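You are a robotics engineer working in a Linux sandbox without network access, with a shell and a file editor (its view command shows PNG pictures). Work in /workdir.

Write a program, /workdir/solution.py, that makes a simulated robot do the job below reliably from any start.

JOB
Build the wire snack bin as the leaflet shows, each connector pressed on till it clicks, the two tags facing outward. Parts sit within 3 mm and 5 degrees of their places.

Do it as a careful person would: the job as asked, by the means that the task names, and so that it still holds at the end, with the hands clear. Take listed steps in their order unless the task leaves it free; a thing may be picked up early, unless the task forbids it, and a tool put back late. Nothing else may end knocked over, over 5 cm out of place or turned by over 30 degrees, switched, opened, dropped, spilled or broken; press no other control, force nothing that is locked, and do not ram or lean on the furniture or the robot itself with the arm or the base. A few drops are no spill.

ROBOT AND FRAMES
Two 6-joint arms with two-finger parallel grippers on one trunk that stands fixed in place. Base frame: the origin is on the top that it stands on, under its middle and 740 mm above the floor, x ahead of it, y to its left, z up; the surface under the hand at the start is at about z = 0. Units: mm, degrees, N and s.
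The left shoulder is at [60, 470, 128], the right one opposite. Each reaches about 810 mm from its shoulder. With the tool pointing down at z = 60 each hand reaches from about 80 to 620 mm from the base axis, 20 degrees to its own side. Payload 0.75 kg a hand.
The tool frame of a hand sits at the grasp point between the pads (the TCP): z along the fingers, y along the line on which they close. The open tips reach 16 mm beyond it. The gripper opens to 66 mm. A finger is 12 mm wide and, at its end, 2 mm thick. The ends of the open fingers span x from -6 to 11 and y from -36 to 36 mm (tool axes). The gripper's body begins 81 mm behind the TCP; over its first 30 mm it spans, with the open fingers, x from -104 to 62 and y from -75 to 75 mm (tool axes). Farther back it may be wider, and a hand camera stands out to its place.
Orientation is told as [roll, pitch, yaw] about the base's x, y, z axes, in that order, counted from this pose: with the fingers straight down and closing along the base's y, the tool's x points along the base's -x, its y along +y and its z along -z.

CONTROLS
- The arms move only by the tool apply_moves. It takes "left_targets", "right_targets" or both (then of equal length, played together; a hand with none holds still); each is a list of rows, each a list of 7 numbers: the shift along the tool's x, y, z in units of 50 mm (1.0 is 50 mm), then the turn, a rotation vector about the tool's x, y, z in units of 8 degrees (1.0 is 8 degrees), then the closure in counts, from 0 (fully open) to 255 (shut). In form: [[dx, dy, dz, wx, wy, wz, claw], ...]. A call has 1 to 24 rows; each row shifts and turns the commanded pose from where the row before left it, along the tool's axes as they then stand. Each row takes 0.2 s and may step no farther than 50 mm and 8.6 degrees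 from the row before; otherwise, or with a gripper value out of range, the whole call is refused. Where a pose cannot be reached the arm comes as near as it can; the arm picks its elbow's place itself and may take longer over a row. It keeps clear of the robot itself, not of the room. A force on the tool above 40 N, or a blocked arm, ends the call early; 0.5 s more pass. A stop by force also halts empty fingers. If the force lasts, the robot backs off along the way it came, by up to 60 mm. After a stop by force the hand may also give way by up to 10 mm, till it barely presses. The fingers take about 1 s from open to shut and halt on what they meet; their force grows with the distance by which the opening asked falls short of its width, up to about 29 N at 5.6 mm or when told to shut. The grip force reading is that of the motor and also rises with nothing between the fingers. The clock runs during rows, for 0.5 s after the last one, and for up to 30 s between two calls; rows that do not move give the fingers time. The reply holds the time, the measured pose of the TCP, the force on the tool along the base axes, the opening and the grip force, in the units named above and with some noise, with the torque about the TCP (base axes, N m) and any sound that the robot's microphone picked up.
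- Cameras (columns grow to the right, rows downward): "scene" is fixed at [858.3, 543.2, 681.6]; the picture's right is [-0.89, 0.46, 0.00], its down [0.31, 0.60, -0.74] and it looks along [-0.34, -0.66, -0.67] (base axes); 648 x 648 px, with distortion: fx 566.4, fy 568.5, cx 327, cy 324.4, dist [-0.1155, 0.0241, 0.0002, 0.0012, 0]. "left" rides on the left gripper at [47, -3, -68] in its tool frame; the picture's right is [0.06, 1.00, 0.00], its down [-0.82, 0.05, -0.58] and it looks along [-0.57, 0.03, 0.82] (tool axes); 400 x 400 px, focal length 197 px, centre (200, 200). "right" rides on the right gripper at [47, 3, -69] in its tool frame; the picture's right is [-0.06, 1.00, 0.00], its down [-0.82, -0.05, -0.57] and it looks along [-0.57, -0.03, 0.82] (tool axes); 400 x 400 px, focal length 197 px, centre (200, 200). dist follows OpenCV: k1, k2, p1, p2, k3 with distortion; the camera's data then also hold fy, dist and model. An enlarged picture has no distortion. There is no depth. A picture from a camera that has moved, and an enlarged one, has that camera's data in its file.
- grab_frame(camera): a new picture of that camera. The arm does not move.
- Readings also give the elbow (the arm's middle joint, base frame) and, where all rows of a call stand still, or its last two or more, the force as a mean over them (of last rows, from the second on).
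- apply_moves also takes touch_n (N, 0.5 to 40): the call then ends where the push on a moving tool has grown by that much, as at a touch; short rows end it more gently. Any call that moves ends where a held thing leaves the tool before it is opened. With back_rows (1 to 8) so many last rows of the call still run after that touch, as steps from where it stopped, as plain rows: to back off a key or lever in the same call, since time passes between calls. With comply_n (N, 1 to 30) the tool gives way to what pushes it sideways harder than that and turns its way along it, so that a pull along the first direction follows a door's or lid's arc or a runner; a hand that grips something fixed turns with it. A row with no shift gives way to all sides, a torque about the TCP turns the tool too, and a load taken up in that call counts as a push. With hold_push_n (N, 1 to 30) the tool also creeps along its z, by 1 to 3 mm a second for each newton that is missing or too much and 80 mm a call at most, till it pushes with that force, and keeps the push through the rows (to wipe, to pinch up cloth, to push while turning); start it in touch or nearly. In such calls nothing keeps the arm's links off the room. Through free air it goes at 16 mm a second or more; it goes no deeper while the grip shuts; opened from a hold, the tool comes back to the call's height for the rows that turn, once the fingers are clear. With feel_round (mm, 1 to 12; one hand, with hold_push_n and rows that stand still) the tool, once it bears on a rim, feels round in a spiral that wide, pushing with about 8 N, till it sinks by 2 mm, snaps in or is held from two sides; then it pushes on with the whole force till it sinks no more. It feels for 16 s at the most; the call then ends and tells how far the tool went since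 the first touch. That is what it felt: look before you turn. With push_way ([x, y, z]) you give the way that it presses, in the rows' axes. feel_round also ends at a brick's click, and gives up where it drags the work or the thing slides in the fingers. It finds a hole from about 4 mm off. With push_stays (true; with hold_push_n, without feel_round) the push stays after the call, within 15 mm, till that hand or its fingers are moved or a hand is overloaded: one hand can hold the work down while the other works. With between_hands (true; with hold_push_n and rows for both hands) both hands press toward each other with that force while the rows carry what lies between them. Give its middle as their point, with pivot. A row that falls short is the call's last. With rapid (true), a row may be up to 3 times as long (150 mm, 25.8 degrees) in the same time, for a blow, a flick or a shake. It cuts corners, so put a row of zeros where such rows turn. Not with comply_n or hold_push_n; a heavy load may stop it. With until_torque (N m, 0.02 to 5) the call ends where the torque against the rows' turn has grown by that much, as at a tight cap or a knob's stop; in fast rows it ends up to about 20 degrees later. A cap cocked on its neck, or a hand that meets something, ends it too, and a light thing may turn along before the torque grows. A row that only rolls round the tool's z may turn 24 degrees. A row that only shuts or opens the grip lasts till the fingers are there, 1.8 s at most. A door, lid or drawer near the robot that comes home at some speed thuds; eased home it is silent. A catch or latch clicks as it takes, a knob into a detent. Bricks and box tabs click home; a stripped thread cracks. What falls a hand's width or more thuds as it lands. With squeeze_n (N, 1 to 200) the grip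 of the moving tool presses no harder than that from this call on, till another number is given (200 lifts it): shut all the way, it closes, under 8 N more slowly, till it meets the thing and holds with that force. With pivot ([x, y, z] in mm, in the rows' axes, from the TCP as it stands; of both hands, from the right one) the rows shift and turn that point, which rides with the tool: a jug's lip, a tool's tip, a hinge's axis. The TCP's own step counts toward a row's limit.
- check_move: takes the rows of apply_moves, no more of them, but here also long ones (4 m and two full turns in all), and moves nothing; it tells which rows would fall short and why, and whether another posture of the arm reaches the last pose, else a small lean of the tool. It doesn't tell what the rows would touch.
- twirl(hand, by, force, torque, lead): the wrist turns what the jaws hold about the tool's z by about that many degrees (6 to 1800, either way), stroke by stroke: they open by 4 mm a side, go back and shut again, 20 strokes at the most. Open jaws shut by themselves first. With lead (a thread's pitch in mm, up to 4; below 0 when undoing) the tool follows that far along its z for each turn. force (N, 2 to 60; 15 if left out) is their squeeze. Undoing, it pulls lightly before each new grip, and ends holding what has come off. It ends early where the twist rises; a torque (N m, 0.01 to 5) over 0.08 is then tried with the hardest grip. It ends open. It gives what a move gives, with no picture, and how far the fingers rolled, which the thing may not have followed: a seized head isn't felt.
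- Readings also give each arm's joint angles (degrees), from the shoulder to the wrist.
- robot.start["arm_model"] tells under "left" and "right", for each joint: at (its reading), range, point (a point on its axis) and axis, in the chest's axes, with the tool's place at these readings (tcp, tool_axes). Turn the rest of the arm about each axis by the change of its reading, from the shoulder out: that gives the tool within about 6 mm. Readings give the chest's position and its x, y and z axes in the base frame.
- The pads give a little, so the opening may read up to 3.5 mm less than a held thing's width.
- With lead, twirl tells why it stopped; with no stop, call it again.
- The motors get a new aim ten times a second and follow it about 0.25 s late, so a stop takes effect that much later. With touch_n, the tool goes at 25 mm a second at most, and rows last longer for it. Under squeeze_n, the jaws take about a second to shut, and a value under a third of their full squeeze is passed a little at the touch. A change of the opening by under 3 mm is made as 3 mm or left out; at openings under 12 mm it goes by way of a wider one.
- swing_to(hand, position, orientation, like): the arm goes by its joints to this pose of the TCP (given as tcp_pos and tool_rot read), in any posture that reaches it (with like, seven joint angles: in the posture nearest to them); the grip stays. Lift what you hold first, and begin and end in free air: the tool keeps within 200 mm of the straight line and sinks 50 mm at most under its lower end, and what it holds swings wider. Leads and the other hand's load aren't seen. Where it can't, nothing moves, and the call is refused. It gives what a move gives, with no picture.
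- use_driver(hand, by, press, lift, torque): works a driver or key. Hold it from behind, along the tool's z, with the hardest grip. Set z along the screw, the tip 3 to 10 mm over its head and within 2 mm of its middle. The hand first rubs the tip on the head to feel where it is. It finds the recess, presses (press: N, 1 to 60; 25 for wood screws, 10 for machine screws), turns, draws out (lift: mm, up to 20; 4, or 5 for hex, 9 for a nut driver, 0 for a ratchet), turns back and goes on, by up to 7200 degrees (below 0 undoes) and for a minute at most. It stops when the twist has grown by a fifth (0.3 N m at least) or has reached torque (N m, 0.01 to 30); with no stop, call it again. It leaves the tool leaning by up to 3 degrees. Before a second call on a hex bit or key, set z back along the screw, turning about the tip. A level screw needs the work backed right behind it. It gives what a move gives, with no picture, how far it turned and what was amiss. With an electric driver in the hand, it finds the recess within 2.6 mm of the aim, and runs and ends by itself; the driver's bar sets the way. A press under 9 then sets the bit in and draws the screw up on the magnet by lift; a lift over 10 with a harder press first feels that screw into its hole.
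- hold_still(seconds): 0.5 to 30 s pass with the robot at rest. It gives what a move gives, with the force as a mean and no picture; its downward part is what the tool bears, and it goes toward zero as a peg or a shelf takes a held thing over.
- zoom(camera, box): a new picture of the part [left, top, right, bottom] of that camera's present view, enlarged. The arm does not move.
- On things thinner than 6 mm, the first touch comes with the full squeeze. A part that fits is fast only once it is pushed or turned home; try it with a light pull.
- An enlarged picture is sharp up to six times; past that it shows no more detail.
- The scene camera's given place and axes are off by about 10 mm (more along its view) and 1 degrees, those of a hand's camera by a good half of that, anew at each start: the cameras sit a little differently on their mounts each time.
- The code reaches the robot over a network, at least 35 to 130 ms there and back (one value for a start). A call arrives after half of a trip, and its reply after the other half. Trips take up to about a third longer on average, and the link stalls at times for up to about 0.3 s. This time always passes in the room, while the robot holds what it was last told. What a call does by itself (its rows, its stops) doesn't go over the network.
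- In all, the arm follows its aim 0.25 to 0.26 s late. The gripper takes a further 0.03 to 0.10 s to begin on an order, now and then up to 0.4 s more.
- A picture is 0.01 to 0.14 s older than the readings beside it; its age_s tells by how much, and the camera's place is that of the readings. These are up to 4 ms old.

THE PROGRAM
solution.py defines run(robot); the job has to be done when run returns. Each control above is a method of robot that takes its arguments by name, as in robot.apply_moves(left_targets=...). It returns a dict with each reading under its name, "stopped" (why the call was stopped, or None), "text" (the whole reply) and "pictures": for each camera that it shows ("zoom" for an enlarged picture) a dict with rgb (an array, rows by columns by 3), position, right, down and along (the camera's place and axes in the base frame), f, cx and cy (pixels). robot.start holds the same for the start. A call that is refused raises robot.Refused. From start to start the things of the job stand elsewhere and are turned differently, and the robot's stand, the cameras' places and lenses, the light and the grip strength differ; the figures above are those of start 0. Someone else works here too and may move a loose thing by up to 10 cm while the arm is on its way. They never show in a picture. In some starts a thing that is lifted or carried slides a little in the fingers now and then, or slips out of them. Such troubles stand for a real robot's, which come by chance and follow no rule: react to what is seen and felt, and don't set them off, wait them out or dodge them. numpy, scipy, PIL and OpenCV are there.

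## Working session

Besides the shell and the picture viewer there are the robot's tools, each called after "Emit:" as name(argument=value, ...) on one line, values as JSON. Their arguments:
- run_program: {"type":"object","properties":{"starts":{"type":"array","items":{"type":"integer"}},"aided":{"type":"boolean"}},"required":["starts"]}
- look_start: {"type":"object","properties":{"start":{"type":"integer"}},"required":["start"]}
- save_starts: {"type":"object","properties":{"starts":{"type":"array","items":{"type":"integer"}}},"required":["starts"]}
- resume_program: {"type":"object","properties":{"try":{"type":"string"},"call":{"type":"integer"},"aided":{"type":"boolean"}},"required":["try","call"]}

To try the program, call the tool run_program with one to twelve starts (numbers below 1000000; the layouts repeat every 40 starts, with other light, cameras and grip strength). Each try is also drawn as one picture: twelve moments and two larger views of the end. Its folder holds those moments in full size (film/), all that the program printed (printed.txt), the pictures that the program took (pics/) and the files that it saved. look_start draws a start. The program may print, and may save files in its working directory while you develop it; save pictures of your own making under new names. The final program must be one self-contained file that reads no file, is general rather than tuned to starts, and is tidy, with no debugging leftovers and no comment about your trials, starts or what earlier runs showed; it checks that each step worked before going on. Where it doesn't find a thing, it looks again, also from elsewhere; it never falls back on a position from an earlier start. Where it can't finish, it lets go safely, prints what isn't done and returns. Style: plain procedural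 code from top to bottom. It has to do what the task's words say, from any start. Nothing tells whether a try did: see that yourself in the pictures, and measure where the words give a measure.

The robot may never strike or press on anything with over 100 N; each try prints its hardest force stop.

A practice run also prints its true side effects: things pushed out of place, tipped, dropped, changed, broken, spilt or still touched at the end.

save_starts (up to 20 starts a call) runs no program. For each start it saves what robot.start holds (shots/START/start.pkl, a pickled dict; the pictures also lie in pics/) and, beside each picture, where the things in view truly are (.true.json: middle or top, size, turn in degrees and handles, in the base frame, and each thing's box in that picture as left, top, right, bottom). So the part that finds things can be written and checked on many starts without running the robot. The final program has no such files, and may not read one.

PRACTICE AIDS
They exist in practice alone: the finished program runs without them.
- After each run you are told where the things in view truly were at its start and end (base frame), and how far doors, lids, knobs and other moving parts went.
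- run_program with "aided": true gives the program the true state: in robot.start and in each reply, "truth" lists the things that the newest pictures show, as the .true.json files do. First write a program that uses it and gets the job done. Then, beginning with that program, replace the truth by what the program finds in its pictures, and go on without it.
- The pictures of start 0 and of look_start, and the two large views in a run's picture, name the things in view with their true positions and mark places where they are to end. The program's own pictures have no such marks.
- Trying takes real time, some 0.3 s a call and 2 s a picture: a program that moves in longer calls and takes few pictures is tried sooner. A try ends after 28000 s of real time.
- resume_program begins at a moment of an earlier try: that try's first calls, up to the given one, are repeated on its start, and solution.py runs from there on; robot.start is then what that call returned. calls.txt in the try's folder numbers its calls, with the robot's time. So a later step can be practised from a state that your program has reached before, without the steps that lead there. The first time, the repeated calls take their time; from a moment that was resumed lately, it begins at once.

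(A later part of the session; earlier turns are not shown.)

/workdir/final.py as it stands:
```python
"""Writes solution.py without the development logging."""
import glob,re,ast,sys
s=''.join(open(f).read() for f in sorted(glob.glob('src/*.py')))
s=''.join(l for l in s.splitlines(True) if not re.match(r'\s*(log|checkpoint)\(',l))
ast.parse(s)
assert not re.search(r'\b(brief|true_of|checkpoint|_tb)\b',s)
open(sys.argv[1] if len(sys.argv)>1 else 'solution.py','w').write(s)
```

```bash
cd /workdir && sed -n 940,1500p tmp/fin.py
```

```text
            total *= sample(mask, project(view, spots + stance[:3, 3])[0])
        scores.append(total / max(len(placed), 1))
    scores, found = np.array(scores), []
    for _ in range(count):
        stance, i, k = np.unravel_index(np.argmax(scores), scores.shape)
        found.append(shift(*spots[i, k]) @ stances[stance])
        scores[:, length(spots - spots[i, k]) < 8 * step] = -1
    return found

# ------------------------------------------------------------------ ways through the air


def other_arm(room, arm):
    return room.arms["left" if arm.side == "right" else "right"]


def bulk(arm):
    """The hand and what it holds, as balls in the tool frame."""
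    if arm.held is None:
        return hand_balls(max(arm.width, arm.opening))
    return np.vstack([hand_balls(arm.width), moved_balls(arm.grip, arm.held.shape.balls)])


def robot_balls(arm):
    return arm_balls(arm.side, arm.q, hand_balls(arm.width))


def gap_between(balls, theirs):
    """The gap between each of the balls and the nearest of `theirs`."""
    gap = (cdist(balls.reshape(-1, 4)[:, :3], theirs[:, :3]) - theirs[:, 3]).min(axis=1)
    return gap.reshape(balls.shape[:-1]) - balls[..., 3]


def clearance(room, arm, q, hand, leave_out=(), with_other_arm=True):
    """The least gap between the arm, at each of the joint angles q, and everything else."""
    balls = arm_balls(arm.side, q, hand)
    gap = gaps(solids_of(others(room, arm.held, *leave_out)), balls)
    if with_other_arm:
        gap = np.minimum(gap, gap_between(balls, robot_balls(other_arm(room, arm))))
    return gap.min(axis=-1)


def lifted(side, q):
    """q itself and postures above it or nearer to the shoulder, to be passed on the way."""
    T = forward(side, q)
    inward = unit((SHOULDER[side] - T[:3, 3]) * [1, 1, 0])
    steps = [up * EZ + back * inward for up, back in ((50, 0), (40, 60), (130, 0), (130, 80))]
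    options = np.vstack([joints_for(side, pose(p=steps) @ T, q), q + np.outer([15, 32], [0, -1, 0.3, 0, 0, 0])])
    return [q] + list(options[np.isfinite(posture_cost(options))])


def spare_room(room, arm, route, hand):
    """By how much the route keeps the distance that is asked of it, and its least gap."""
    path = [route[0]]
    for a, b in zip(route, route[1:]):
        path += list(np.linspace(a, b, 2 + int(np.abs(b - a) @ [10, 10, 8, 4, 4, 2.5] / 14))[1:])
    path = np.array(path)
    gap = clearance(room, arm, path, hand)
    gone = np.r_[0, np.cumsum(length(np.diff(forward(arm.side, path)[:, :3, 3], axis=0)))]
    asked = np.minimum(np.minimum(gap[0] + 0.2 * gone, gap[-1] + 0.2 * (gone[-1] - gone)) - 3, room.margin)
    return (gap - asked).min(), gap.min() - min(gap[0], gap[-1], 12)


def travel(room, arm, goal, opening=0.0):
    """Takes the arm to the joint angles `goal`, clear of everything; it arrives with the fingers that far open."""
    arm.opening = min(arm.opening, opening)
    hand, start = bulk(arm), arm.q
    if np.isnan(goal).any() or clearance(room, arm, goal, hand) < -1.5:
        raise Setback(f"there is no room for the {arm.side} arm")
    routes = [[start, a, b, goal] for a in lifted(arm.side, start) for b in lifted(arm.side, goal)]
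    routes.sort(key=lambda route: (np.abs(np.diff(route, axis=0)) @ [1, 1, 1, 0.2, 0.2, 0.1]).sum())
    for _ in range(120):
        route = routes[room.chance.integers(len(routes))][:4]
        share = room.chance.uniform(0.1, 0.9, 6)
        detour = route[1] + share * (route[2] - route[1]) + room.chance.normal(0, [12, 12, 12, 25, 20, 30])
        routes.append([start, route[1], np.clip(detour, JOINT_LOW, JOINT_HIGH), route[2], goal])
    best = (-10.0, None)
    for route in routes:
        spare, least = spare_room(room, arm, route, hand)
        if spare > best[0] and least > -3.5:
            best = (spare, route)
        if best[0] >= 0:
            break
    if best[1] is None:
        raise Setback(f"there is no free way for the {arm.side} arm")
    route = [q for q, before in zip(best[1][1:], best[1]) if np.abs(q - before).max() > 1e-6]
    follow(room, arm, route, keep=0)
    if arm.opening < opening and arm.held is None:
        set_fingers(room, arm, opening)


def camera_at(point, heading, slant, roll, distance):
    """A camera that looks at the point from that distance, `slant` from straight down."""
    R = about(2, heading) @ about(1, -np.asarray(slant)) @ np.array([-EY, -EX, -EZ]).T @ about(2, roll)
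    return pose(R @ about(0, -12), point - R[..., 2] * np.asarray(distance)[..., None])


def viewpoints(room, arm, point, near, far, count=900):
    """Joint angles, in free air and well away from the other arm, from which the hand's camera faces the point."""
    heading, slant, roll, distance = room.chance.uniform([-100, 10, -130, near], [100, 68, 130, far], (count, 4)).T
    eyes = camera_at(point, bearing(point - SHOULDER[arm.side]) + heading, slant, roll, distance)
    q, hand = joints_for(arm.side, eyes @ inverse(arm.mount)), hand_balls(FULL_OPENING)
    q = q[posture_cost(q) < 1.5][:300]
    if len(q):
        aloof = gap_between(arm_balls(arm.side, q, hand), robot_balls(other_arm(room, arm))).min(axis=1) > 80
        gap = clearance(room, arm, q, hand, with_other_arm=False)
        q = q[aloof & (gap > np.clip(np.percentile(gap, 92), 15, room.margin + 5))]
    return q


def park(room, arm):
    """Takes the arm to its own side, from where its camera sees the middle of the table."""
    place = np.array([350, -500 * SIGN[arm.side], 290])
    goal = joints_for(arm.side, tool_pose(place, 68 * SIGN[arm.side], 40))
    if np.abs(arm.q - goal).max() > 4:
        travel(room, arm, goal, FULL_OPENING)
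        resync(room, arm)


def park_both(room):
    for arm in sorted(room.arms.values(), key=lambda arm: arm.held is not None):
        park(room, arm)

# ------------------------------------------------------------------ finding the things

BIG = ("floor", "rack", "board", "leaflet")
UP_ON_BIN = 95.0  # a small part above this height hangs or lies on the grids
TAG_STANCES = ([shift(z=z) @ spin(0, side) for z in (5.5, 14.5) for side in (-90, 90)] + [shift(z=30), shift(z=36)]
               + [shift(z=12) @ spin(0, -90 + lean) for lean in (-16, 16)]
               + [shift(z=22) @ spin(1, side) for side in (-90, 90, 180)])
CONNECTOR_STANCES = np.array([shift(z=10), shift(z=19)]
                             + [shift(z=16.5) @ spin(2, a) @ spin(0, 22) for a in range(0, 360, 45)]
                             + [shift(z=19) @ spin(2, a) @ spin(0, 90) for a in range(0, 180, 15)])
CELLS = np.array([shift(22.4 * x, 0, 22.4 * z) for x in (0, -1, 1) for z in (0, -1, 1)])


def outlooks(room, middle, half):
    """Views of a part of the table: first from the scene camera, then from the hands."""
    park_both(room)
    yield look(room, "scene", middle, half)
    for arm in sorted(room.arms.values(), key=lambda arm: length(middle - SHOULDER[arm.side])):
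        options = viewpoints(room, arm, middle, min(half + 100, 350), min(half + 220, 500))
        for q in options[:2] if arm.held is None else ():
            park(room, other_arm(room, arm))
            travel(room, arm, q, FULL_OPENING)
            yield look(room, arm.side, middle, half)


def wood_share(room, view, board):
    """How much of the board's top has the colour of wood, as far as the view shows it."""
    x, y = every(np.linspace(-115, 115, 12), np.linspace(-77, 77, 8))
    spots = carry(board.pose, np.c_[x, y, 0 * x + BOARD_TOP])
    shown = in_sight(view.pose[:3, 3], spots, solids_of(room.things, opaque_only=True), view.robot)
    red, _, blue = (sample(view.rgb, project(view, spots[None])[0])[0] / view.white).T
    return (shown & (red > 1.2 * blue)).sum() / max(shown.sum(), 20)


def search(room, view, thing, turns, middle, half, enough, heights=(0,), doubt=RESTING):
    """Tries a big thing at its likeliest places in a view and leaves it at the best; tells whether enough fits."""
    marks = marks_of(room, thing)
    if len(marks) > 300:
        marks = marks[(marks[:, RADIUS] != 1) & ((marks[:, RADIUS] == 0) | (marks[:, 2] > 70) | (marks[:, 2] < 3))]
    stances = [shift(z=z) @ spin(2, turned) for turned in turns for z in heights]
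    taken = solids_of([other for other in others(room, thing) if other.base is None and other.kind in BIG])
    best = SimpleNamespace(score=-1, share=0)
    for rank, T in enumerate(sweep(view, marks[::1 + len(marks) // 200], stances, middle, half, 2.5, 24)):
        if rank == 5 and best.share > enough:
            break
        move_thing(room, thing, T)
        shown, share = fit(room, [view], [thing], [doubt], (5, 3, 1.5))[0]
        if thing.kind == "board":
            share *= wood_share(room, view, thing)
        has_room = gaps(taken, np.r_[T[:2, 3], 10, 0], table=False) > 8
        score = has_room * shown * share ** 2 * (1 - 0.04 * min(rank, 5))
        if score > best.score:
            best = SimpleNamespace(score=score, share=share * min(shown / 40, 1), pose=thing.pose)
    move_thing(room, thing, best.pose)
    return best.share > enough


def find_big(room, thing, turns, middle, half, enough, doubt=RESTING):
    for view in outlooks(room, middle, max(half) + 60):
        if search(room, view, thing, turns, middle, half, enough, doubt=doubt):
            return view
    raise Setback(f"the {thing.kind} is not to be seen")


def first_free(room, thing, shifts):
    """The thing's pose after the first of the shifts that leaves it sunk neither into the table nor into a board."""
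    poses = pose(p=shifts) @ thing.pose
    supports = solids_of(things_of(room, "board") + things_of(room, "rack") + [room.floor])
    supports = [column[supports[0][:, 2, 3] < BOARD_TOP + 4] for column in supports]
    return poses[np.argmax(np.minimum(gaps(supports, moved_balls(poses, thing.shape.balls)).min(axis=1), -0.7))]


def lower_onto(room, thing, eye):
    """One picture leaves the distance open: a thing that is not up on the bin goes along the line of sight till it
    rests on something."""
    sight = thing.pose[:3, 3] - eye
    if thing.pose[2, 3] < UP_ON_BIN:
        thing.pose = first_free(room, thing, np.outer(np.arange(2, 45, 0.5) - thing.pose[2, 3], sight / sight[2]))


def fit_connector(room, views, connector, doubt):
    """Fits first its rims, then which end has the slots and how they are turned. The end that faces the last
    camera looks the same if it slants the other way, so that is tried too, and so is standing level."""
    first, eye, tried = connector.pose, views[-1].pose[:3, 3], []
    end = min(carry(first, [10 * EZ, -10 * EZ]), key=lambda point: length(point - eye))
    mirrored = pose(turn(math.pi * unit(end - eye)), end) @ pose(p=-end) @ first
    for connector.pose in (first, mirrored, pose(p=end - 10 * EZ)):
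        for view in views:
            view.pose = view.taken_at
        lower_onto(room, connector, eye)
        align(room, views[:-1], connector)
        fit(room, views, [connector], [(*doubt, 0.1)], (6, 3, 1.5))
        for T in connector.pose @ spin(0, (0, 180)):
            connector.pose = best_pose(room, views, connector, T @ spin(2, np.arange(-45, 45, 2.0)))
            shown, share = fit(room, views, [connector], [(*doubt, 3)], (1.5, 1))[0]
            tried.append((shown * (share - 0.7) + 3 * connector.pose[2, 2], shown, share, connector.pose))
    _, shown, share, connector.pose = max(tried, key=lambda each: each[0])
    return shown, share


def find_connectors(room, view, middle, half):
    """Adds the loose connectors that a view shows and that are not known yet: round grey things, once the picture
    is rid of wires and slots."""
    width = int(6 * project(view, middle)[1]) | 1
    kernel = cv2.getStructuringElement(cv2.MORPH_ELLIPSE, (width, width))
    rgb = cv2.morphologyEx(view.rgb, cv2.MORPH_CLOSE, kernel)
    plain = SimpleNamespace(**{**vars(view), "logs": np.log(rgb + 12), "maps": {}})
    shade = (rgb / view.white).mean(axis=2)
    grey = (shade > 0.1) & (shade < 0.95) & (np.ptp(rgb / view.white, axis=2) < 0.3 * shade)
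    marks = SHAPES["connector"].marks
    rims = marks[(marks[:, FACE_A] != marks[:, FACE_B]).any(axis=1)]
    cores = cv2.erode(grey.astype(np.uint8), kernel, iterations=3)
    for T in sweep(plain, rims, CONNECTOR_STANCES, middle, (half, half), 1.6, 30, cores):
        known = solids_of(others(room, *things_of(room, "board"), *things_of(room, "rack"), *things_of(room, "tag")))
        if missing(room, "connector") and gaps(known, np.r_[T[:2, 3], 10, 0], table=False) > 8:
            connector = new_thing("connector", T)
            rim = fit(room, [plain], [connector], [(5, 5, 3, 5, 5, 0.1)], (5, 3, 1.5))[0][1]
            if rim > 0.35:
                connector.pose = T
                shown, share = fit_connector(room, [view], connector, (5, 5, 3, 5, 5))
                lower_onto(room, connector, view.pose[:3, 3])
                if shown > 30 and share > 0.68 and on_table(connector.pose[:3, 3], 20):
                    room.things.append(connector)


def open_table(view, things):
    """Where the view shows the table with neither the robot nor one of these things in the way."""
    pixels = np.stack(np.meshgrid(*[np.linspace(0, view.size - 1, 80)] * 2), axis=-1)
    rays, solids = rays_through(view, pixels).reshape(-1, 3), solids_of(things, opaque_only=True)
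    free = np.isinf(free_sight(view.pose[:3, 3], rays, solids, view.robot)).reshape(80, 80)
    return cv2.resize((free & on_table(spot_at(view, pixels, 0), 70)).astype(np.float32), view.gray.shape) > 0.99


def stray_wires(room, view, scale, grid):
    """The view's maps of dark lines, without the wires of other things."""
    maps = line_maps(view, True, scale).astype(np.float32) * open_table(view, [])
    known = np.vstack([moved_wires(thing.pose, thing.shape.wires) for thing in others(room, grid)])
    ways = map_cells(view, (known[:, :3] + known[:, 3:6]) / 2, unit(known[:, 3:6] - known[:, :3]))[0]
    for way, lines in enumerate(maps):
        alike = wire_picture(view, known[(ways - way + 3) % TURNS < 7])
        lines *= cv2.dilate(alike, np.ones((int(5 * scale) | 1,) * 2, np.uint8)) == 0
    return maps


def grid_guesses(room, view, grid, pixel):
    """The likeliest ways in which a fallen grid lies or leans whose middle the view shows near that pixel."""
    marks, guesses = grid.shape.marks[1::3], []
    R = np.vstack([Rotation.from_quat(room.chance.normal(size=(7000, 4))).as_matrix(),
                   about(2, np.arange(0, 90, 2)) @ about(0, 90)])
    poses = pose(R, spot_at(view, pixel, 8 + 56 * (np.abs(R[:, 2, 0]) + np.abs(R[:, 2, 2]))))
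    scale = project(view, spot_at(view, pixel, 40))[1]
    maps = np.pad(stray_wires(room, view, scale, grid), ((0, 0), (150, 150), (150, 150)))
    ways, rows, columns = map_cells(view, carry(poses, marks[:, AT]), marks[:, ALONG] @ np.swapaxes(R, 1, 2))
    cells = np.ravel_multi_index((ways, rows + 150, columns + 150), maps.shape)
    slides = np.round(scale * np.stack(every(*[np.arange(-35, 36, 2.5)] * 2), axis=1)).astype(int)
< truncated 36 characters >ls + right + down * maps.shape[2]).sum(axis=1) for right, down in slides])
    poses[:, :3, 3] = spot_at(view, pixel + slides[scores.argmax(axis=0)], poses[:, 2, 3])
    face_on = np.minimum(np.abs(R[:, :, 1] @ rays_through(view, pixel)), 0.5)  # edge on, any dark line fits
    scores = scores.max(axis=0) * face_on
    for _ in range(6):
        guesses.append(poses[np.argmax(scores)])
        scores[np.min([apart(T, poses)[1] for T in guesses[-1] @ grid.shape.alike], axis=0) < 12] = -np.inf
    return guesses


def place_grid(room, views, grid, guesses):
    """Fits a fallen grid from each of the guesses; the views after the first tell how far away it is."""
    tried, eye = [], views[0].pose[:3, 3]
    for grid.pose in guesses:
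        for view in views:
            view.pose = view.taken_at
        for _ in range(2):
            fit(room, views[:1], [grid], [(12, 12, 12, 6, 6, 6)], (4, 2))
            grid.pose = best_pose(room, views[:1], grid, grid.pose @ CELLS)
        if len(views) > 1:
            sight = np.outer(np.arange(-60, 61, 2), unit(grid.pose[:3, 3] - eye))
            across = unit(np.cross(sight[0], grid.pose[:3, 3] - views[1].pose[:3, 3]))
            slides = sight[:, None] + np.outer((-5, -2.5, 0, 2.5, 5), across)
            grid.pose = best_pose(room, views[1:], grid, pose(p=slides.reshape(-1, 3)) @ grid.pose)
            align(room, views, grid)
        shown, share = fit(room, views, [grid], [LOOSE], (4, 2, 1.2))[0]
        sunk = max(-moved_balls(grid.pose, grid.shape.balls)[:, 2].min() - 10, 0)
        tried.append((shown * (share - 0.6) - sunk, shown, share, grid.pose))
    _, shown, share, grid.pose = max(tried, key=lambda each: each[0])
    return shown > 60 and share > 0.75


def find_grid(room, view):
    """Adds a grid that has slipped into the rack or onto a seat, or lies where the view shows unknown wires."""
    grid = new_thing("grid", np.eye(4))
    match_views(room, [view], room.floor)
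    places = [(slot, room.rack, None) for slot in room.rack.pose @ RACK_SLOTS]
    places += [(room.floor.pose @ seat.place, room.floor, seat) for seat in room.seats if seat.kind == "grid"]
    for grid.pose, base, seat in places:
        if min(apart(grid.pose, each.pose)[0] for each in things_of(room, "grid")) > 20:
            shown, share = fit(room, [view], [grid], [IN_RACK], (3, 1.5))[0]
            if shown > 25 and share > 0.8:
                grid.base, grid.seat = base, seat
                return room.things.append(grid)
    scale = project(view, spot_at(view, view.centre, 0))[1]
    stray = stray_wires(room, view, scale, grid).max(axis=0) > 0.15
    wiry = cv2.GaussianBlur(stray * np.where(open_table(view, room.things), 1.0, 0.4), (0, 0), 25 * scale)
    for _ in range(3):
        _, most, _, pixel = cv2.minMaxLoc(wiry)
        cv2.circle(wiry, pixel, int(60 * scale), 0, -1)
        if most > 0.05:
            spot = spot_at(view, np.array(pixel), 30)
            close = look(room, view.camera, spot, 140)
            if place_grid(room, [close], grid, grid_guesses(room, close, grid, project(close, spot)[0])):
                return room.things.append(grid)


def body_and_ink(view, word, scale):
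    """Where a picture shows the tag, and how much like lettering it looks there."""
    if (word, "ink") not in view.maps:
        coloured, kernel = (tint(view, word) > 0.5).astype(np.uint8), np.ones((int(3.5 * scale) | 1,) * 2, np.uint8)
        body = cv2.morphologyEx(coloured, cv2.MORPH_CLOSE, kernel, iterations=3)
        shade = view.logs.mean(axis=2)
        strokes = cv2.morphologyEx(shade, cv2.MORPH_CLOSE, kernel) - cv2.morphologyEx(shade, cv2.MORPH_OPEN, kernel)
        ink = cv2.blur(np.clip((strokes - 0.06) / 0.1, 0, 1) * cv2.erode(body, kernel), kernel.shape)
        view.maps[word, "ink"] = body, ink
    return view.maps[word, "ink"]


def tag_scores(room, views, tag, poses):
    """How well the tag's outline and lettering, at each of the poses, agree with the views."""
    boxes = tag.shape.solids + [LETTERING]
    solids = [(poses[:, None] @ np.array([box.pose for box in boxes])).reshape(-1, 4, 4),
              np.tile([box.half for box in boxes], (len(poses), 1)), np.zeros(4 * len(poses), bool)]
    total = np.zeros(len(poses))
    for view in views:
        middle, scale = project(view, np.median(poses[:, :3, 3], axis=0))
        pixels = middle + scale * np.stack(np.meshgrid(*[np.linspace(-39, 39, 32)] * 2), axis=-1)
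        body, ink = body_and_ink(view, tag.word, scale)
        body, ink = sample(body, pixels).ravel() > 0, sample(ink, pixels).ravel()
        eye, rays = view.pose[:3, 3], rays_through(view, pixels.reshape(-1, 2))
        free = np.where(body, np.inf, free_sight(eye, rays, solids_of(others(room, tag), opaque_only=True), view.robot))
        own = depths(solids, eye, rays).reshape(len(poses), 4, -1)
        hit = own[:, :3].min(axis=1) < free
        letters = hit & body & (own[:, 3] < own[:, :3].min(axis=1))
        total += ((hit & body).sum(1) + 1 + letters @ (2 * ink - 0.8)) / ((hit | body).sum(1) + 1)
    return total / len(views)


def slid_along(room, views, tag, T):
    """Where along the wire the views show a tag that hangs near T."""
    poses = T @ pose(p=np.outer(np.arange(-16, 17), EX))
    return poses[np.argmax(tag_scores(room, views, tag, poses))]


def patches(view, word, height):
    """Pixels in the middle of the patches that have the tag's colour and about its size, largest first."""
    _, _, stats, _ = cv2.connectedComponentsWithStats((tint(view, word) > 0.5).astype(np.uint8))
    middles = stats[1:, :2] + stats[1:, 2:4] / 2
    spots = spot_at(view, middles, height)
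    areas = stats[1:, 4] / project(view, spots)[1] ** 2
    fitting = (areas > 200) & (areas < 3200) & on_table(spots, 40)
    return middles[fitting][np.argsort(-areas[fitting])]


def match_views(room, views, thing):
    """Brings the views into line with each other on a big thing, if they show it well."""
    known = thing.pose
    shown, share = locate(room, views, thing, (6, 6, 6, 0.5, 0.5, 1.5) if len(views) > 1 else RESTING)
    if shown > 25 and share > 0.45:
        for view in views:
            view.taken_at = view.pose
    else:
        move_thing(room, thing, known)


def place_tag(room, views, tag, pixel):
    """Works out how the tag hangs, stands or lies whose middle the first view shows at that pixel."""
    board = things_of(room, "board")[0]
    hooks = HOOKS[length(carry(board.pose, HOOKS[:, :3, 3]) - spot_at(views[0], pixel, 40)) < 30]
    if len(hooks):
        match_views(room, views, board)
    poses = (spin(2, np.arange(0, 360, 12.0))[:, None] @ np.array(TAG_STANCES)).reshape(-1, 4, 4)
    poses[:, :3, 3] = spot_at(views[0], pixel, poses[:, 2, 3])
    starts, scores = [(board.pose @ hook, IN_RACK) for hook in hooks], tag_scores(room, views, tag, poses)
    for T in [room.floor.pose @ seat.place for seat in room.seats if seat.word == tag.word]:
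        if length(T[:3, 3] - spot_at(views[0], pixel, T[2, 3])) < 30:
            starts.append((slid_along(room, views, tag, T), LOOSE))
    for _ in range(7):
        starts.append((poses[np.argmax(scores)], LOOSE))
        scores[apart(starts[-1][0], poses)[1] < 30] = -1
    tried = []
    for tag.pose, doubt in starts:
        for view in views:
            view.pose = view.taken_at
        fit(room, views, [tag], [doubt], (6, 3, 1.5) if doubt is LOOSE else (3, 1.5))
        if len(views) == 1 and doubt is LOOSE:
            lower_onto(room, tag, views[0].pose[:3, 3])
        tried.append((tag_scores(room, views, tag, tag.pose[None])[0] + 0.05 * (doubt is IN_RACK), tag.pose))
    score, tag.pose = max(tried, key=lambda pair: pair[0])
    return score


def find_tag(room, view, word):
    """Adds the tag, if it is not known and the view shows it."""
    for pixel in patches(view, word, 20)[:3] if all(thing.word != word for thing in room.things) else ():
        spot, tag = spot_at(view, pixel, 20), new_thing("tag", np.eye(4), word)
        close = look(room, view.camera, spot, 60)
        if place_tag(room, [close], tag, project(close, spot)[0]) > 0.66:
            room.things.append(tag)
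            return

# ------------------------------------------------------------------ taking stock and calibrating


def add_thing(room, kind, T=np.eye(4), base=None):
    room.things.append(new_thing(kind, T, base=base))
    return room.things[-1]


def level_scene(room, view, things):
    """Corrects the scene camera's height and tilt by things that stand on the table."""
    if view.camera == "scene":
        view.doubt = np.array([60, 60, 80, 5, 5, 5])
        fit(room, [view], things, [RESTING] * len(things), (5, 3, 1.5))
        room.scene_pose = view.pose


def clear_view(room):
    """Parks the arms; a hand that is low among things not yet seen goes straight up first."""
    for arm in room.arms.values():
        resync(room, arm)
        place = np.r_[arm.tool[:2, 3], 340]
        raised = joints_for(arm.side, tool_pose(place, bearing(place - SHOULDER[arm.side]), 35), arm.q)
        if things_of(room, "unseen") and arm.tool[2, 3] < 330 and np.isfinite(raised).all():
            follow(room, arm, [np.r_[raised[:5], arm.q[5]]], keep=0)
        park(room, arm)


def survey(room):
    """Finds the floor, the rack of grids, the leaflet and the board."""
    unseen, turns, doubt = new_thing("unseen", np.eye(4)), np.arange(0, 180, 2), (30, 30, 30, 2, 2, 8)
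    room.things = [unseen]
    floor = room.floor = add_thing(room, "floor")
    view = find_big(room, floor, turns, WORK_MIDDLE, WORK_HALF, 0.75, doubt)
    if view.camera != "scene":
        view = find_big(room, floor, turns, floor.pose[:3, 3], (130, 130), 0.65, doubt)
    floor.pose = pose(about(2, bearing(floor.pose[:3, 0])), spot_at(view, project(view, floor.pose[:3, 3])[0], 0))
    level_scene(room, view, [floor])
    room.rack = add_thing(room, "rack")
    for slot in RACK_SLOTS:
        add_thing(room, "grid", slot, room.rack)
    view = find_big(room, room.rack, turns - 90, WORK_MIDDLE, WORK_HALF, 0.62)
    level_scene(room, view, [floor, room.rack])
    find_big(room, add_thing(room, "leaflet"), np.arange(-45, 45), np.array([280, 30, 100]), (160, 400), 0.55,
             (15, 15, 2, 0.3, 2, 5))
    find_big(room, add_thing(room, "board"), np.arange(0, 360, 2), WORK_MIDDLE, WORK_HALF - 100, 0.3)
    room.things = others(room, unseen)


def solve_calibration(room, sightings, first_floor):
    """Finds the joints' offsets, the cameras' mounts and the floor's place that explain all sightings of it."""
    feet = np.c_[FEET, np.zeros(len(FEET))]
    doubt = np.array([20, 20, 1.5] + [1.5, 1.5, 1.5, 3, 3, 3, 5, 5, 5, 0.5, 0.5, 0.5] * 2)

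    def unpack(x):
        return (shift(x[0], x[1]) @ first_floor @ spin(2, x[2]),
                {side: (own[:6], room.arms[side].told_mount @ nudge(own[6:] * TO_RADIANS))
                 for side, own in zip(SIDES, x[3:].reshape(2, 12))})

    def errors(x):
        floor, arms = unpack(x)
        listed = [0.8 * x / doubt]
        for side, reading, seen in sightings:
            expected = carry(inverse(forward(side, reading + arms[side][0]) @ arms[side][1]) @ floor, feet)
            listed.append(((unit(expected) - unit(carry(seen, feet))) * length(expected)[:, None]).ravel())
        return np.concatenate(listed)

    solution = least_squares(errors, room.calibration, loss="soft_l1", f_scale=1.5, x_scale=doubt, ftol=1e-5)
    room.calibration = solution.x
    floor, arms = unpack(solution.x)
    for side, arm in room.arms.items():
        arm.q = arm.q - arm.offset + arms[side][0]
        arm.offset, arm.mount = arms[side]
        arm.tool = forward(side, arm.q)
    change = floor @ inverse(room.floor.pose)
    room.scene_pose = change @ room.scene_pose
    for thing in room.things:
        thing.pose = change @ thing.pose
    return np.sqrt((solution.fun[len(doubt):].reshape(len(sightings), -1) ** 2).mean(axis=1))


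def calibrate(room):
    """Each hand's camera looks at the floor from postures as unlike each other as may be."""
    sightings, floor, first_floor = [], room.floor, room.floor.pose
    for arm in room.arms.values():
        options = viewpoints(room, arm, floor.pose[:3, 3], 200, 430, 3000)
        visited, seen_before = [], len(sightings)
        while len(sightings) < seen_before + 9:
            if len(visited) == min(15, len(options)):
                raise Setback(f"the {arm.side} hand's camera does not find the floor")
            novelty = cdist(options * [2, 1.5, 1.5, 1, 1, 0.6], np.array(visited or [arm.q]) * [2, 1.5, 1.5, 1, 1, 0.6])
            visited.append(options[np.argmax(novelty.min(axis=1)) if visited else np.argmin(novelty)])
            travel(room, arm, visited[-1], FULL_OPENING)
            known = floor.pose
            view = look(room, arm.side, known[:3, 3], 190)
            found = search(room, view, floor, bearing(known[:3, 0]) + np.arange(-8, 9, 2), known[:3, 3], (55, 55), 0.84,
                           heights=(-16, -8, 0, 8, 16), doubt=(30, 30, 30, 5, 5, 8))
            seen, floor.pose = inverse(view.taken_at) @ floor.pose, known
            if found:
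                sightings.append((arm.side, arm.q - arm.offset, seen))
                misfit = solve_calibration(room, sightings, first_floor)
                if misfit.max() > 1.3:
                    solve_calibration(room, sightings[:-1], first_floor)
                    raise Setback("the floor has moved")
        park(room, arm)


def find_parts(room):
    """Looks for the parts that are not known: where one was lost, round the board, then all over."""
    middles = room.lost_at + [things_of(room, "board")[0].pose[:3, 3]] + [WORK_MIDDLE + y * EY for y in (0, -380, 380)]
    areas = [(outlooks(room, middle, 225), middle) for middle in middles]
    for _, (outlook, middle) in itertools.product(range(3), areas):
        view = next(outlook, None) if any(missing(room, kind) for kind in PARTS) else None
        if view is not None:
            if missing(room, "grid"):
                find_grid(room, view)
            if missing(room, "connector"):
                find_connectors(room, view, middle, 225)
            for word in WORDS:
                find_tag(room, view, word)
    room.lost_at = []


def new_room(robot):
    """All that the program knows. `margin` is the distance kept on the way; `unrest` grows with each setback."""
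    start = robot.start
    room = SimpleNamespace(robot=robot, arms={side: new_arm(start, side) for side in SIDES}, lenses=start["pictures"],
                           scene_pose=camera_pose(start["pictures"]["scene"]), white={}, calibration=np.zeros(27),
                           things=[new_thing("unseen", np.eye(4))], floor=None, rack=None, seats=SEATS, grasps={},
                           lost_at=[], failed=[], clicks=0, prepared=False, floor_placed=False,
                           margin=45.0, unrest=0.0, chance=np.random.default_rng(0))
    take_in(room, start)
```

```bash
cd /workdir && sed -n 1500,1830p tmp/fin.py
```

```text
    take_in(room, start)
    return room

# ------------------------------------------------------------------ choosing grasps
# A part gets to its seat by a chain of holds (an arm and a grasp). From one hold to the next it is
# handed over in the air or put down on the table.

LIFT, HOVER, BACK_OFF, PRESS_GAP = 34.0, 22.0, 45.0, 8.0
PAD = 6.5  # from the TCP to the middle of the pads
DROP = {"grid": 0.0, "connector": 6.0, "tag": 3.0}  # how far above its seat a part is let go


def grasp(R, point, depth, opening, width, cost=0.0, sink=0.0):
    """Both ways round of the pinch that has the tool's point (0, 0, depth) at `point` of the part.
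    The hand goes `sink` deeper if nothing holds it up."""
    return [(pose(R @ about(2, flip), point) @ shift(z=-depth), opening, width, cost, sink) for flip in (0, 180)]


def grid_grasps():
    """In the grid's plane the fingers reach past the frame and pinch a thin wire.
    Square to it they pinch the frame, with one fingertip in a cell."""
    ways = []
    for edge in about(1, (0, 90, 180, 270)):
        for x, tilt in itertools.product((-33.6, -11.2, 11.2, 33.6), range(-60, 61, 15)):
            ways += grasp(edge @ about(1, tilt) @ TOOL_DOWN, edge @ (x, 0, 43), PAD, 22, 1.8,
                          abs(x) / 120 + (tilt / 90) ** 2)
        for x, tilt, face in itertools.product((-22.4, 0, 22.4), (-34, -17, 0, 17, 34), (-90, 90)):
            ways += grasp(edge @ about(0, face) @ about(1, tilt) @ TOOL_DOWN, edge @ (x, 0, 56), 15.2 + abs(tilt) / 9,
                          20, 3.0, 1.2 + abs(x) / 120 + (tilt / 50) ** 2, 5 + abs(tilt) / 17)
    return ways


def connector_grasps():
    """Across the body between its slots: from above, and from the side or from below if it has fallen over."""
    return [way for corner in (45, 135, 225, 315) for aside in (-30, -12, 0, 12, 30)
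            for tilt in (0, 15, 28, 40, 50, 58, 90, 125, 145, 165, 180)
            for way in grasp(about(2, corner + aside) @ about(1, -tilt) @ TOOL_DOWN, (0, 0, 3 * np.sign(90 - tilt)), 10,
                             48, 34.8, abs(aside) / 40 + min(tilt / 60, 1) ** 4)[:1 + (35 < tilt < 150)]]


def tag_grasps():
    """Across the bar's thickness; across the width, at the bar or in the middle; across the length, which from
    behind is that of the short leg."""
    ways = [way for x in (-12, 0, 12) for tilt in range(-75, 76, 15)
            for way in grasp(about(1, tilt) @ TOOL_DOWN, (x, 0, 15.5), 10, 24, 10, abs(x) / 60 + (tilt / 110) ** 2)]
    for lean in range(-135, 136, 15):
        R = about(0, lean) @ about(2, 90) @ TOOL_DOWN
        y = np.sign(lean) * (3.5 - 6 * abs(R[2, 2])) if abs(lean) > 20 else 0
        ways += grasp(R, (0, y, 10.5 + 6 * abs(R[1, 2])), 16, 56, 43, 0.4)
        ways += grasp(R, (0, y, 0), 16, 56, 43, 0.3) if abs(lean) > 40 else []
    for swing in range(-45, 46, 15):
        y = 3.5 - 6 * abs(math.sin(math.radians(swing)))
        ways += grasp(about(2, swing) @ about(0, -90), (0, y, 0), 16, 54, 41, 0.5)
        ways += grasp(about(2, swing) @ about(0, 90), (0, 3 - y, 7.5), 16, 40, 26, 0.9)
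    return ways


def presses():
    """The shut fingers with their lowest corner a little above a point."""
    ways = []
    for heading, tilt, flip in itertools.product(range(0, 360, 10), range(6, 61, 6), (0, 180)):
        corner = shift(6 if flip == 0 else -6, 0, 16)
        cost = (tilt / 50) ** 2 + 2 * (tilt > 45)  # a finger that lies so flat skates on the connector
        ways.append((tool_pose(PRESS_GAP * EZ, heading, tilt) @ spin(2, flip) @ inverse(corner), 0, 0, cost, 0))
    return ways


def airy_costs(room, side, tools):
    """How hard it is for an arm to hold its tool at these poses, high above the table, and to back off from there."""
    q = joints_for(side, np.stack([tools, tools @ shift(z=-BACK_OFF)]))
    down_and_inward = (tools[..., 2, 2] < 0.1) & (SIGN[side] * tools[..., 1, 2] > 0)
    cost = np.where(down_and_inward, posture_cost(q).max(axis=0), np.inf)
    fair = np.isfinite(cost)
    links = arm_balls(side, q[:, fair], PALM[-4:])
    cost[fair] += crowding(gaps(solids_of(things_of(room, "leaflet")), links).min(axis=(0, 2)) / 4)
    return cost


def meeting_costs(room, grasps):
    """For each grasp of the left hand and each of the right: the cost of handing over, and where to meet."""
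    y, yaw, lean, roll = every((-60, 0, 60), (70, 90, 110, 250, 270, 290), (-25, 0, 25), range(0, 360, 30))
    meetings = pose(about(2, yaw) @ about(0, lean) @ about(1, roll), (440, 0, 290) + np.outer(y, EY))
    left, right = (airy_costs(room, side, meetings[:, None] @ grasps.pose) for side in SIDES)
    best = np.array([np.argmin(column[:, None] + right, axis=0) for column in left.T])
    cost = left[best, np.arange(len(best))[:, None]] + right[best, np.arange(len(best))]
    fingers = moved_balls(grasps.pose, grasps.hand[:, :-len(PALM):2])
    palms = [moved_balls(grasps.pose @ shift(z=-back), grasps.hand[:, -len(PALM):])
             for back in np.linspace(0, BACK_OFF, 3)]
    standing, passing = np.hstack([fingers, palms[0]]), np.hstack([fingers, *palms])
    crowded = np.zeros_like(cost)
    for own, row, fair in zip(passing, crowded, np.isfinite(cost) | np.isfinite(cost.T)):
        row[fair] = crowding(gap_between(standing[fair], own).min(axis=1, initial=99) / 5)
    return cost + np.maximum(crowded, crowded.T), meetings[best]


def grasps_for(room, kind):
    """The grasps of a kind of part, or the presses; the palms are made bigger to keep their distance."""
    if kind not in room.grasps:
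        listed = {"grid": grid_grasps, "connector": connector_grasps, "tag": tag_grasps, "press": presses}[kind]()
        poses, openings, widths, costs, sinks = map(np.array, zip(*listed))
        hands = np.array([hand_balls(opening) for opening in openings])
        hands[:, -len(PALM):, 3] += 12 if kind == "press" else 5
        grasps = SimpleNamespace(pose=poses, opening=openings, width=widths, cost=costs, sink=sinks, hand=hands)
        if kind != "press":
            far_away = shift(1000, 0, 1000)
            palms = moved_balls(far_away @ poses, hands[:, -len(PALM):])
            grasps.cost[gaps(solids_of([new_thing(kind, far_away)]), palms).min(axis=1) < 0] = np.inf
            grasps.swap, grasps.meeting = meeting_costs(room, grasps)
        room.grasps[kind] = grasps
    return room.grasps[kind]


def crowding(gap):
    """The cost of working with so small a gap."""
    return np.where(gap > 0.8, 2 * np.maximum(1 - gap / 7, 0) ** 2, np.inf)


def ways_at(tools, rise):
    """The tool's poses at a part, lifted from there and backed off from there."""
    return np.stack([tools, shift(z=rise) @ tools, tools @ shift(z=-BACK_OFF)])


def reach_costs(side, tools, rise):
    q = joints_for(side, ways_at(tools, rise))
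    cost = posture_cost(q)
    return np.where(np.abs(q - q[0]).max(axis=(0, -1)) < 45, 0.7 * cost[0] + 0.3 * cost.max(axis=0), np.inf)


def best_hold(room, grasps, places, rise, leave_out=(), limit=np.inf):
    """The cheapest of the grasps that serves at all these places: its cost, the arm and its number."""
    tools, best = np.array(places)[:, None] @ grasps.pose, (limit, None, None)
    for arm in room.arms.values():
        cost = reach_costs(arm.side, tools, rise).max(axis=0) + grasps.cost
        cost += room.chance.uniform(0, room.unrest, len(cost))
        for some in np.array_split(np.argsort(cost), len(cost) // 12):
            some = some[cost[some] < best[0]]
            if len(some):
                q = joints_for(arm.side, ways_at(tools[:, some], rise))
                gap = clearance(room, arm, q, grasps.hand[some], leave_out, False).min(axis=(0, 1))
                total = cost[some] + crowding(gap)
                if total.min() < best[0]:
                    best = (total.min(), arm, some[np.argmin(total)])
    return best


def rests_for(room, thing):
    """Where a connector or a tag may wait for another grasp: on a free part of the table, a connector also on a
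    free seat. Gives pairs of a pose and the seat, if it is one."""
    if thing.kind == "grid":
        return []
    step, turns, lying = (30, (0, 30, 60), shift(z=10)) if thing.kind == "connector" else \
        (45, range(0, 360, 30), shift(z=5.5) @ spin(0, -90))
    x, y = every(range(290, 590, step), range(-240, 480, step))
    around = solids_of(others(room, thing))
    free = np.all([gaps(around, np.c_[x, y, 0 * x + z, 0 * x], table=False) > 42 for z in (8, 70)], axis=0)
    rests = [(shift(*spot) @ spin(2, turned) @ lying, None) for spot in np.c_[x, y][free] for turned in turns]
    return rests + [(shift(z=DROP[thing.kind]) @ room.floor.pose @ seat.place, seat) for seat in room.seats
                    if seat.kind == thing.kind == "connector" and part_on(room, seat) is None]


def cheapest_chain(cost, swap, source, sinks):
    """The nodes of the cheapest chain, and its cost. The first nodes are the holds, the others the places."""
    count = len(swap)
    places, holds = np.nonzero(np.isfinite(cost))
    left, right = np.nonzero(np.isfinite(swap))
    weights = np.r_[cost[places, holds] + 0.8, swap[left, right] + 1.5]
    ends = np.r_[places + 2 * count, left], np.r_[holds, right + count]
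    graph = coo_matrix((weights, ends), shape=(len(cost) + 2 * count,) * 2)
    totals, before = dijkstra(graph.tocsr(), False, source, return_predecessors=True)
    nodes = [sinks[np.argmin(totals[sinks])]]
    while before[nodes[0]] >= 0:
        nodes.insert(0, before[nodes[0]])
    return nodes, totals[nodes[-1]]


def clear_chain(room, thing, grasps, places, rises, source, sinks):
    """The cheapest chain whose holds have room at their places. Room is worked out only where a chain leads;
    a hold that is taken already may do with a little less."""
    count, tools = len(grasps.pose), places[:, None] @ grasps.pose
    cost = np.array([np.hstack([reach_costs(side, row, rise) + grasps.cost for side in SIDES])
                     for row, rise in zip(tools, rises)])
    failures = 0.7 * np.bincount([node for kind, node in room.failed if kind == thing.kind], minlength=2 * count)
    cost += room.chance.uniform(0, room.unrest / 2, cost.shape) + failures
    swap, checked = grasps.swap + failures[:count, None] + failures[count:], set()
    while True:
        nodes, total = cheapest_chain(cost, swap, source, 2 * count + sinks)
        visits = {(max(pair) - 2 * count, min(pair) // count)
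                  for pair in zip(nodes, nodes[1:]) if max(pair) >= 2 * count}
        if visits <= checked:
            return nodes, total
        for place, hand in visits - checked:
            row = cost[place, hand * count:(hand + 1) * count]
            fair = np.isfinite(row)
            q = joints_for(SIDES[hand], ways_at(tools[place, fair], rises[place]))
            gap = clearance(room, room.arms[SIDES[hand]], q, grasps.hand[fair], [thing], False).min(axis=0)
            leeway = 0.8 * room.unrest + 2.2 * (hand * count + np.flatnonzero(fair) == source)
            row[fair] += crowding(np.maximum(gap, np.minimum(gap + leeway, 0.9)))
        checked |= visits


def hold_of(grasps, arm, number):
    return SimpleNamespace(arm=arm, tool=grasps.pose[number], opening=grasps.opening[number],
                           width=grasps.width[number], sink=grasps.sink[number])


def plan(room, thing, seat):
    """The next step on the cheapest way of bringing the thing to its seat."""
    grasps, holder = SimpleNamespace(**vars(grasps_for(room, thing.kind))), holder_of(room, thing)
    arms, count, drop = list(room.arms.values()), len(grasps.pose), DROP[thing.kind]
    goals = [(T, seat) for T in shift(z=drop) @ room.floor.pose @ seat.place @ thing.shape.alike]
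    source = 2 * count + len(goals)
    if holder:
        nearest = np.argmin(sum(apart(grasps.pose, inverse(holder.grip))) + grasps.cost)
        grasps.pose = grasps.pose.copy()
        grasps.pose[nearest] = inverse(holder.grip)
        source = nearest + count * arms.index(holder)
    shifts = np.stack(every(np.arange(-4.5, 5, 1.5), np.arange(-4.5, 5, 1.5), np.arange(0, 16, 0.75)), axis=1)
    stops = goals + ([] if holder else [(first_free(room, thing, shifts[np.argsort(length(shifts))]), None)])
    for with_rests in (False, True):
        stops += rests_for(room, thing) if with_rests else []
        rises = [HOVER - drop] * len(goals) + [LIFT] * (len(stops) - len(goals))
        places = np.array([T for T, _ in stops])
        nodes, total = clear_chain(room, thing, grasps, places, rises, source, np.arange(len(goals)))
        if total < (3.0 if holder else 4.5):
            break
    if not np.isfinite(total):
        raise Setback(f"no grasp brings the {thing.kind} to its place")
    step, *later = [hold_of(grasps, arms[node // count], node % count) for node in nodes if node < 2 * count]
    step.node = nodes[holder is None]
    if holder is None:
        step.action = "pick"
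    elif nodes[1] < 2 * count:
        step.action, step.next, step.node = "hand over", later[0], nodes[1]
        step.place = grasps.meeting[min(nodes[:2]), max(nodes[:2]) - count]
    else:
        step.place, step.seat = stops[nodes[1] - 2 * count]
        step.action = "fit" if step.seat else "put down"
    return step


def beside_bin(room):
    return [thing for thing in others(room, room.floor) if thing.seat is None]


def in_order(room, T):
    """The seats by the leaflet's steps, with the floor at T. Within a step the filled ones come first, then the grid
    in the very middle, then the seats that are farthest from the board."""
    board = things_of(room, "board")[0].pose[:3, 3]
    return sorted(room.seats, key=lambda seat: (seat.stage, part_on(room, seat) is None, seat.place[:2, 3].any(),
                                                -length(carry(T, seat.place[:3, 3]) - board)))


def building_cost(room, T, limit):
    """How hard the open seats are to reach with the floor at T; it stops counting at the limit."""
    seats = in_order(room, T)
    parts = [new_thing(seat.kind, T @ seat.place) for seat in seats]
    around, total = beside_bin(room) + [new_thing("floor", T)], 0.0
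    for number in sorted(range(len(parts)), key=lambda number: -abs(parts[number].pose[0, 3] - 470)):
        trial, part = SimpleNamespace(**{**vars(room), "things": around + parts[:number]}), parts[number]
        if part_on(room, seats[number]) is None:
            cost, arm, _ = best_hold(trial, grasps_for(room, part.kind), [shift(z=DROP[part.kind]) @ part.pose],
                                     HOVER - DROP[part.kind], limit=math.sqrt(limit - total))
            if arm is None:
                return np.inf
            total += cost ** 2
    return total


def hemming_cost(room, poses):
    """After setbacks: how much the bin, at each of the poses, would hem in the loose parts that are due next."""
    cost = np.zeros(len(poses))
    for kind in [seat.kind for seat in room.seats if part_on(room, seat) is None][:1]:
        for thing in things_of(room, kind):
            if thing.base is None and holder_of(room, thing) is None:
                beyond = np.abs(carry(inverse(poses), thing.pose[:3, 3])[:, :2]) - (143, 80)
                cost += np.maximum(1 - length(np.maximum(beyond, 0)) / 100, 0) ** 2
    return 20 * room.unrest * (cost - cost.min())


def handle_for(room, goal):
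    """The best hold, on a foot or on a connector that has clicked, for sliding the floor to the goal, or None."""
    grasps, start = grasps_for(room, "connector"), room.floor.pose
    handles = [shift(x, y, 12) for x, y in FEET] + [part.seat.place for part in room.things if part.clicked]
    options = [best_hold(room, grasps, [start @ handle, goal @ handle], 10) for handle in handles]
    best = np.argmin([option[0] + abs(handle[0, 3]) / 200 for option, handle in zip(options, handles)])
    _, arm, number = options[best]
    if arm is None:
        return None
    hold = hold_of(grasps, arm, number)
    hold.tool = handles[best] @ hold.tool
    return hold


def place_for_floor(room):
    """Where the floor is to stand for the work, which way its front is to be, and the hold for sliding it there."""
    start = room.floor.pose
    x, y, turned = every(range(-90, 61, 15), range(-60, 61, 20), range(-60, 61, 12))
    goals = pose(about(2, turned) @ start[:3, :3], start[:3, 3] + np.c_[x, y, 0 * x])
    far = np.hypot(x, y)
    moved = far + np.abs(turned) > 0
    effort = 3 * moved + far / 20 + np.abs(turned) / 12 + 7 * ((far > 45) | (np.abs(turned) > 25))
    effort += hemming_cost(room, goals) + np.where(moved & (handle_for(room, start) is None), np.inf, 0)
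    solids, feet = solids_of(beside_bin(room)), room.floor.shape.balls
    flips = spin(2, (0,) if any(thing.seat for thing in room.things) else (0, 180))
    least_gap = min(gaps(solids, moved_balls(start, feet), table=False).min() - 1, 12)
    least, best = 200.0, None
    for number in np.argsort(effort):
        way = np.array([blend(start, goals[number], share) for share in (0.25, 0.5, 0.75, 1)])
        if effort[number] < least and gaps(solids, moved_balls(way, feet), table=False).min() > least_gap:
            for flip in flips:
                cost = effort[number] + building_cost(room, goals[number] @ flip, least - effort[number])
                hold = handle_for(room, goals[number]) if moved[number] and cost < least else None
                if cost < least and (hold or not moved[number]):
                    least, best = cost, (goals[number], flip, hold)
    if best is None:
        raise Setback("there is no place at which the hands reach all of the bin")
    return best

# ------------------------------------------------------------------ looking closely

HELD = {"grid": (5, 1.5, 5, 2.5, 5, 2.5), "connector": (2, 2, 2, 0.7, 0.7, 1.2), "tag": (4, 4, 4, 5, 5, 5)}
AT_REST = {"grid": (5, 5, 5, 3, 3, 3), "connector": (6, 6, 3, 3, 3, 3), "tag": (5, 5, 5, 4, 4, 4)}
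SPAN = {"grid": 100, "connector": 55, "tag": 60}  # how much of the surroundings a close look takes in
ENOUGH = {"grid": 0.7, "connector": 0.5, "tag": 0.35}  # the share of a part's marks that has to fit
LOOK_ALIKES = {"grid": CELLS[1:], "connector": spin(0, [180]), "tag": SQUARE_TURNS[1:]}
FACES = {  # points, with their normals, that tell the most about a part's pose
    "grid": np.array([(x, 0, z, 0, y, 0) for x in (-56, 0, 56) for z in (-56, 0, 56) for y in (-1, 1)]),
    "connector": np.array([(*(19 * out + z * EZ), *out) for out in (EX, EY, -EX, -EY) for z in (-5, 3)]),
    "tag": np.array([(x, 6 * y, z, 0, y, 0) for x in (-20, 20) for z in (-18, 18) for y in (-1, 1)]
                    + [(23 * x, 0, 15, x, 0, 0) for x in (-1, 1)] + [(x, 0, 22, 0, 0, 1) for x in (-20, 20)])}
```

```bash
cd /workdir && cat exp/devlog.py | head -70; python3 final.py && cp solution.py tmp/final_044.py && grep -n -i -E "truth|open\(|pickle|debug|trial |start [0-9]" solution.py | head; md5sum solution.py
```

```text
# ---- development logging
import pickle, time as _time, os as _os, traceback as _tb, base64 as _b64
LOG = []
_logf = open('log.txt', 'w')
_t0 = _time.time()
def _fmt(x):
    if isinstance(x, np.ndarray): return np.round(x, 1).tolist() if x.dtype.kind == 'f' else x.tolist()
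    if isinstance(x, (float, np.floating)): return round(float(x), 2)
    if isinstance(x, (list, tuple)): return [_fmt(y) for y in x]
    return x
def log(*a):
    print(f'[{len(LOG)-1}|{_time.time()-_t0:.0f}|{_time.process_time():.0f}]', *[_fmt(x) for x in a], file=_logf, flush=True)
def brief(T):
    return np.round(np.r_[T[:3, 3], Rotation.from_matrix(T[:3, :3]).as_euler('xyz', degrees=True)], 1)
class Logged:
    def __init__(self, robot):
        self.r = robot; self.start = robot.start; self.Refused = robot.Refused
        LOG.append(('start', {}, self.strip(robot.start)))
    def strip(self, r):
        d = {k: v for k, v in r.items() if k not in ('pictures', 'text')}
        d['text'] = ''
        d['pictures'] = {c: {k: v for k, v in p.items() if k != 'rgb'} for c, p in r.get('pictures', {}).items()}
        return d
    def __getattr__(self, name):
        f = getattr(self.r, name)
        def call(**k):
            try: r = f(**k)
            except self.Refused as e:
                log('REFUSED', name, str(e)); raise
            LOG.append((name, k, self.strip(r)))
            if name not in ('zoom', 'grab_frame'):
                x = [l for l in r['text'].split('\n') if l and not l.startswith(('time', 'left_', 'right_', 'chest', 'hardest press', 'left joints allow', 'right joints allow'))]
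                if x: log('  TEXT', name, x)
            return r
        return call
def save_log():
    pickle.dump(LOG, open('log.pkl', 'wb'))
def checkpoint(room, name=''):
    """Saves the room, so that a try can be resumed from here."""
    d = {k: v for k, v in vars(room).items() if k not in ('robot', 'lenses', 'grasps')}
    shapes = [t.shape for t in room.things]
    for t in room.things: t.shape = None
    pickle.dump(d, open(f'room_{len(LOG)-1:04d}.pkl', 'wb'))
    for t, s in zip(room.things, shapes): t.shape = s
    log('CHECKPOINT', name)
def true_of(thing):
    """The truth nearest to a thing, from the newest picture (aided runs only)."""
    for l in LOG[::-1]:
        if l[2].get('truth') and l[2]['pictures']:
            ts = [t for t in l[2]['truth'] if thing.kind in t['name']]
            if not ts: return None
            t = min(ts, key=lambda t: np.linalg.norm(t['centre'] - thing.pose[:3, 3]))
            return ['off', thing.pose[:3, 3] - t['centre'], 'yaw', bearing(thing.pose[:3, 0]), t['yaw'], 'tilt', np.degrees(np.arccos(min(1, thing.pose[2, 2]))), t['tilt']]
def restored(robot):
    import zlib
    room = SimpleNamespace(**pickle.loads(zlib.decompress(_b64.b64decode(SAVED))))
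    room.robot, room.grasps = Logged(robot), {}; room.failed = getattr(room, "failed", [])
    for t in room.things: t.shape = SHAPES[t.kind]
    room.lenses = {c: room.robot.grab_frame(camera=c)['pictures'][c] for c in ('scene', 'left', 'right')}
    LOG[0][2]['pictures'] = {c: {k: v for k, v in p.items() if k != 'rgb'} for c, p in room.lenses.items()}
    checkpoint(room, 'calibrated (restored)')
    return room
7cd0770d404ec9acc546f0b6de3219d0  solution.py
```

Emit:
run_program(starts=[161], aided=false)

```text
start 161: the program ran to its end; ended at 1658 s after 1355 calls; force stops 0; side effects: none; picture: runs/044_start161/film.png
truly, at the start (base frame, mm): wire bin floor middle [506.0, -3.0, 10.0], turned -172.0 degrees; wire grid middle [604.0, -286.0, 67.0], turned 90.0 degrees; wire grid middle [567.0, -286.0, 67.0], turned 90.0 degrees; wire grid middle [530.0, -286.0, 67.0], turned 90.0 degrees; wire grid middle [493.0, -286.0, 67.0], turned 90.0 degrees; wire grid middle [456.0, -285.0, 67.0], turned 90.0 degrees; wire grid middle [419.0, -285.0, 67.0], turned 90.0 degrees; wire grid middle [382.0, -285.0, 67.0], turned 90.0 degrees; sweet tag middle [507.0, 401.0, 14.0], turned -148.0 degrees; salty tag middle [524.0, 235.0, 14.0], turned -1.0 degrees; slotted connector middle [336.0, 354.0, 16.0], turned -99.0 degrees; slotted connector middle [612.0, 236.0, 17.0], turned -48.0 degrees; slotted connector middle [473.0, 270.0, 19.0], turned 136.0 degrees; slotted connector middle [378.0, 212.0, 16.0], turned -5.0 degrees; slotted connector middle [478.0, 331.0, 19.0], turned -105.0 degrees; slotted connector middle [406.0, 387.0, 19.0], turned -81.0 degrees
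truly, at the end (base frame, mm): wire bin floor middle [488.0, -8.0, 10.0], turned -173.0 degrees; wire grid middle [543.0, 62.0, 63.0], turned -173.0 degrees; wire grid middle [418.0, 47.0, 63.0], turned -173.0 degrees; wire grid middle [613.0, 8.0, 63.0], turned 97.0 degrees; wire grid middle [364.0, -24.0, 63.0], turned 97.0 degrees; wire grid middle [489.0, -8.0, 63.0], turned 108.0 degrees; wire grid middle [559.0, -62.0, 63.0], turned -73.0 degrees; wire grid middle [434.0, -78.0, 63.0], turned 7.0 degrees; sweet tag middle [543.0, 62.0, 112.0], turned -173.0 degrees; salty tag middle [418.0, 47.0, 112.0], turned -173.0 degrees; slotted connector middle [481.0, 54.0, 116.0], turned 7.0 degrees; slotted connector middle [605.0, 70.0, 116.0], turned -83.0 degrees; slotted connector middle [372.0, -85.0, 116.0], turned 97.0 degrees; slotted connector middle [357.0, 39.0, 116.0], turned -83.0 degrees; slotted connector middle [620.0, -54.0, 116.0], turned 97.0 degrees; slotted connector middle [496.0, -70.0, 116.0], turned 7.0 degrees
Setback: the connector is not where it should be.
The bin is built.
```

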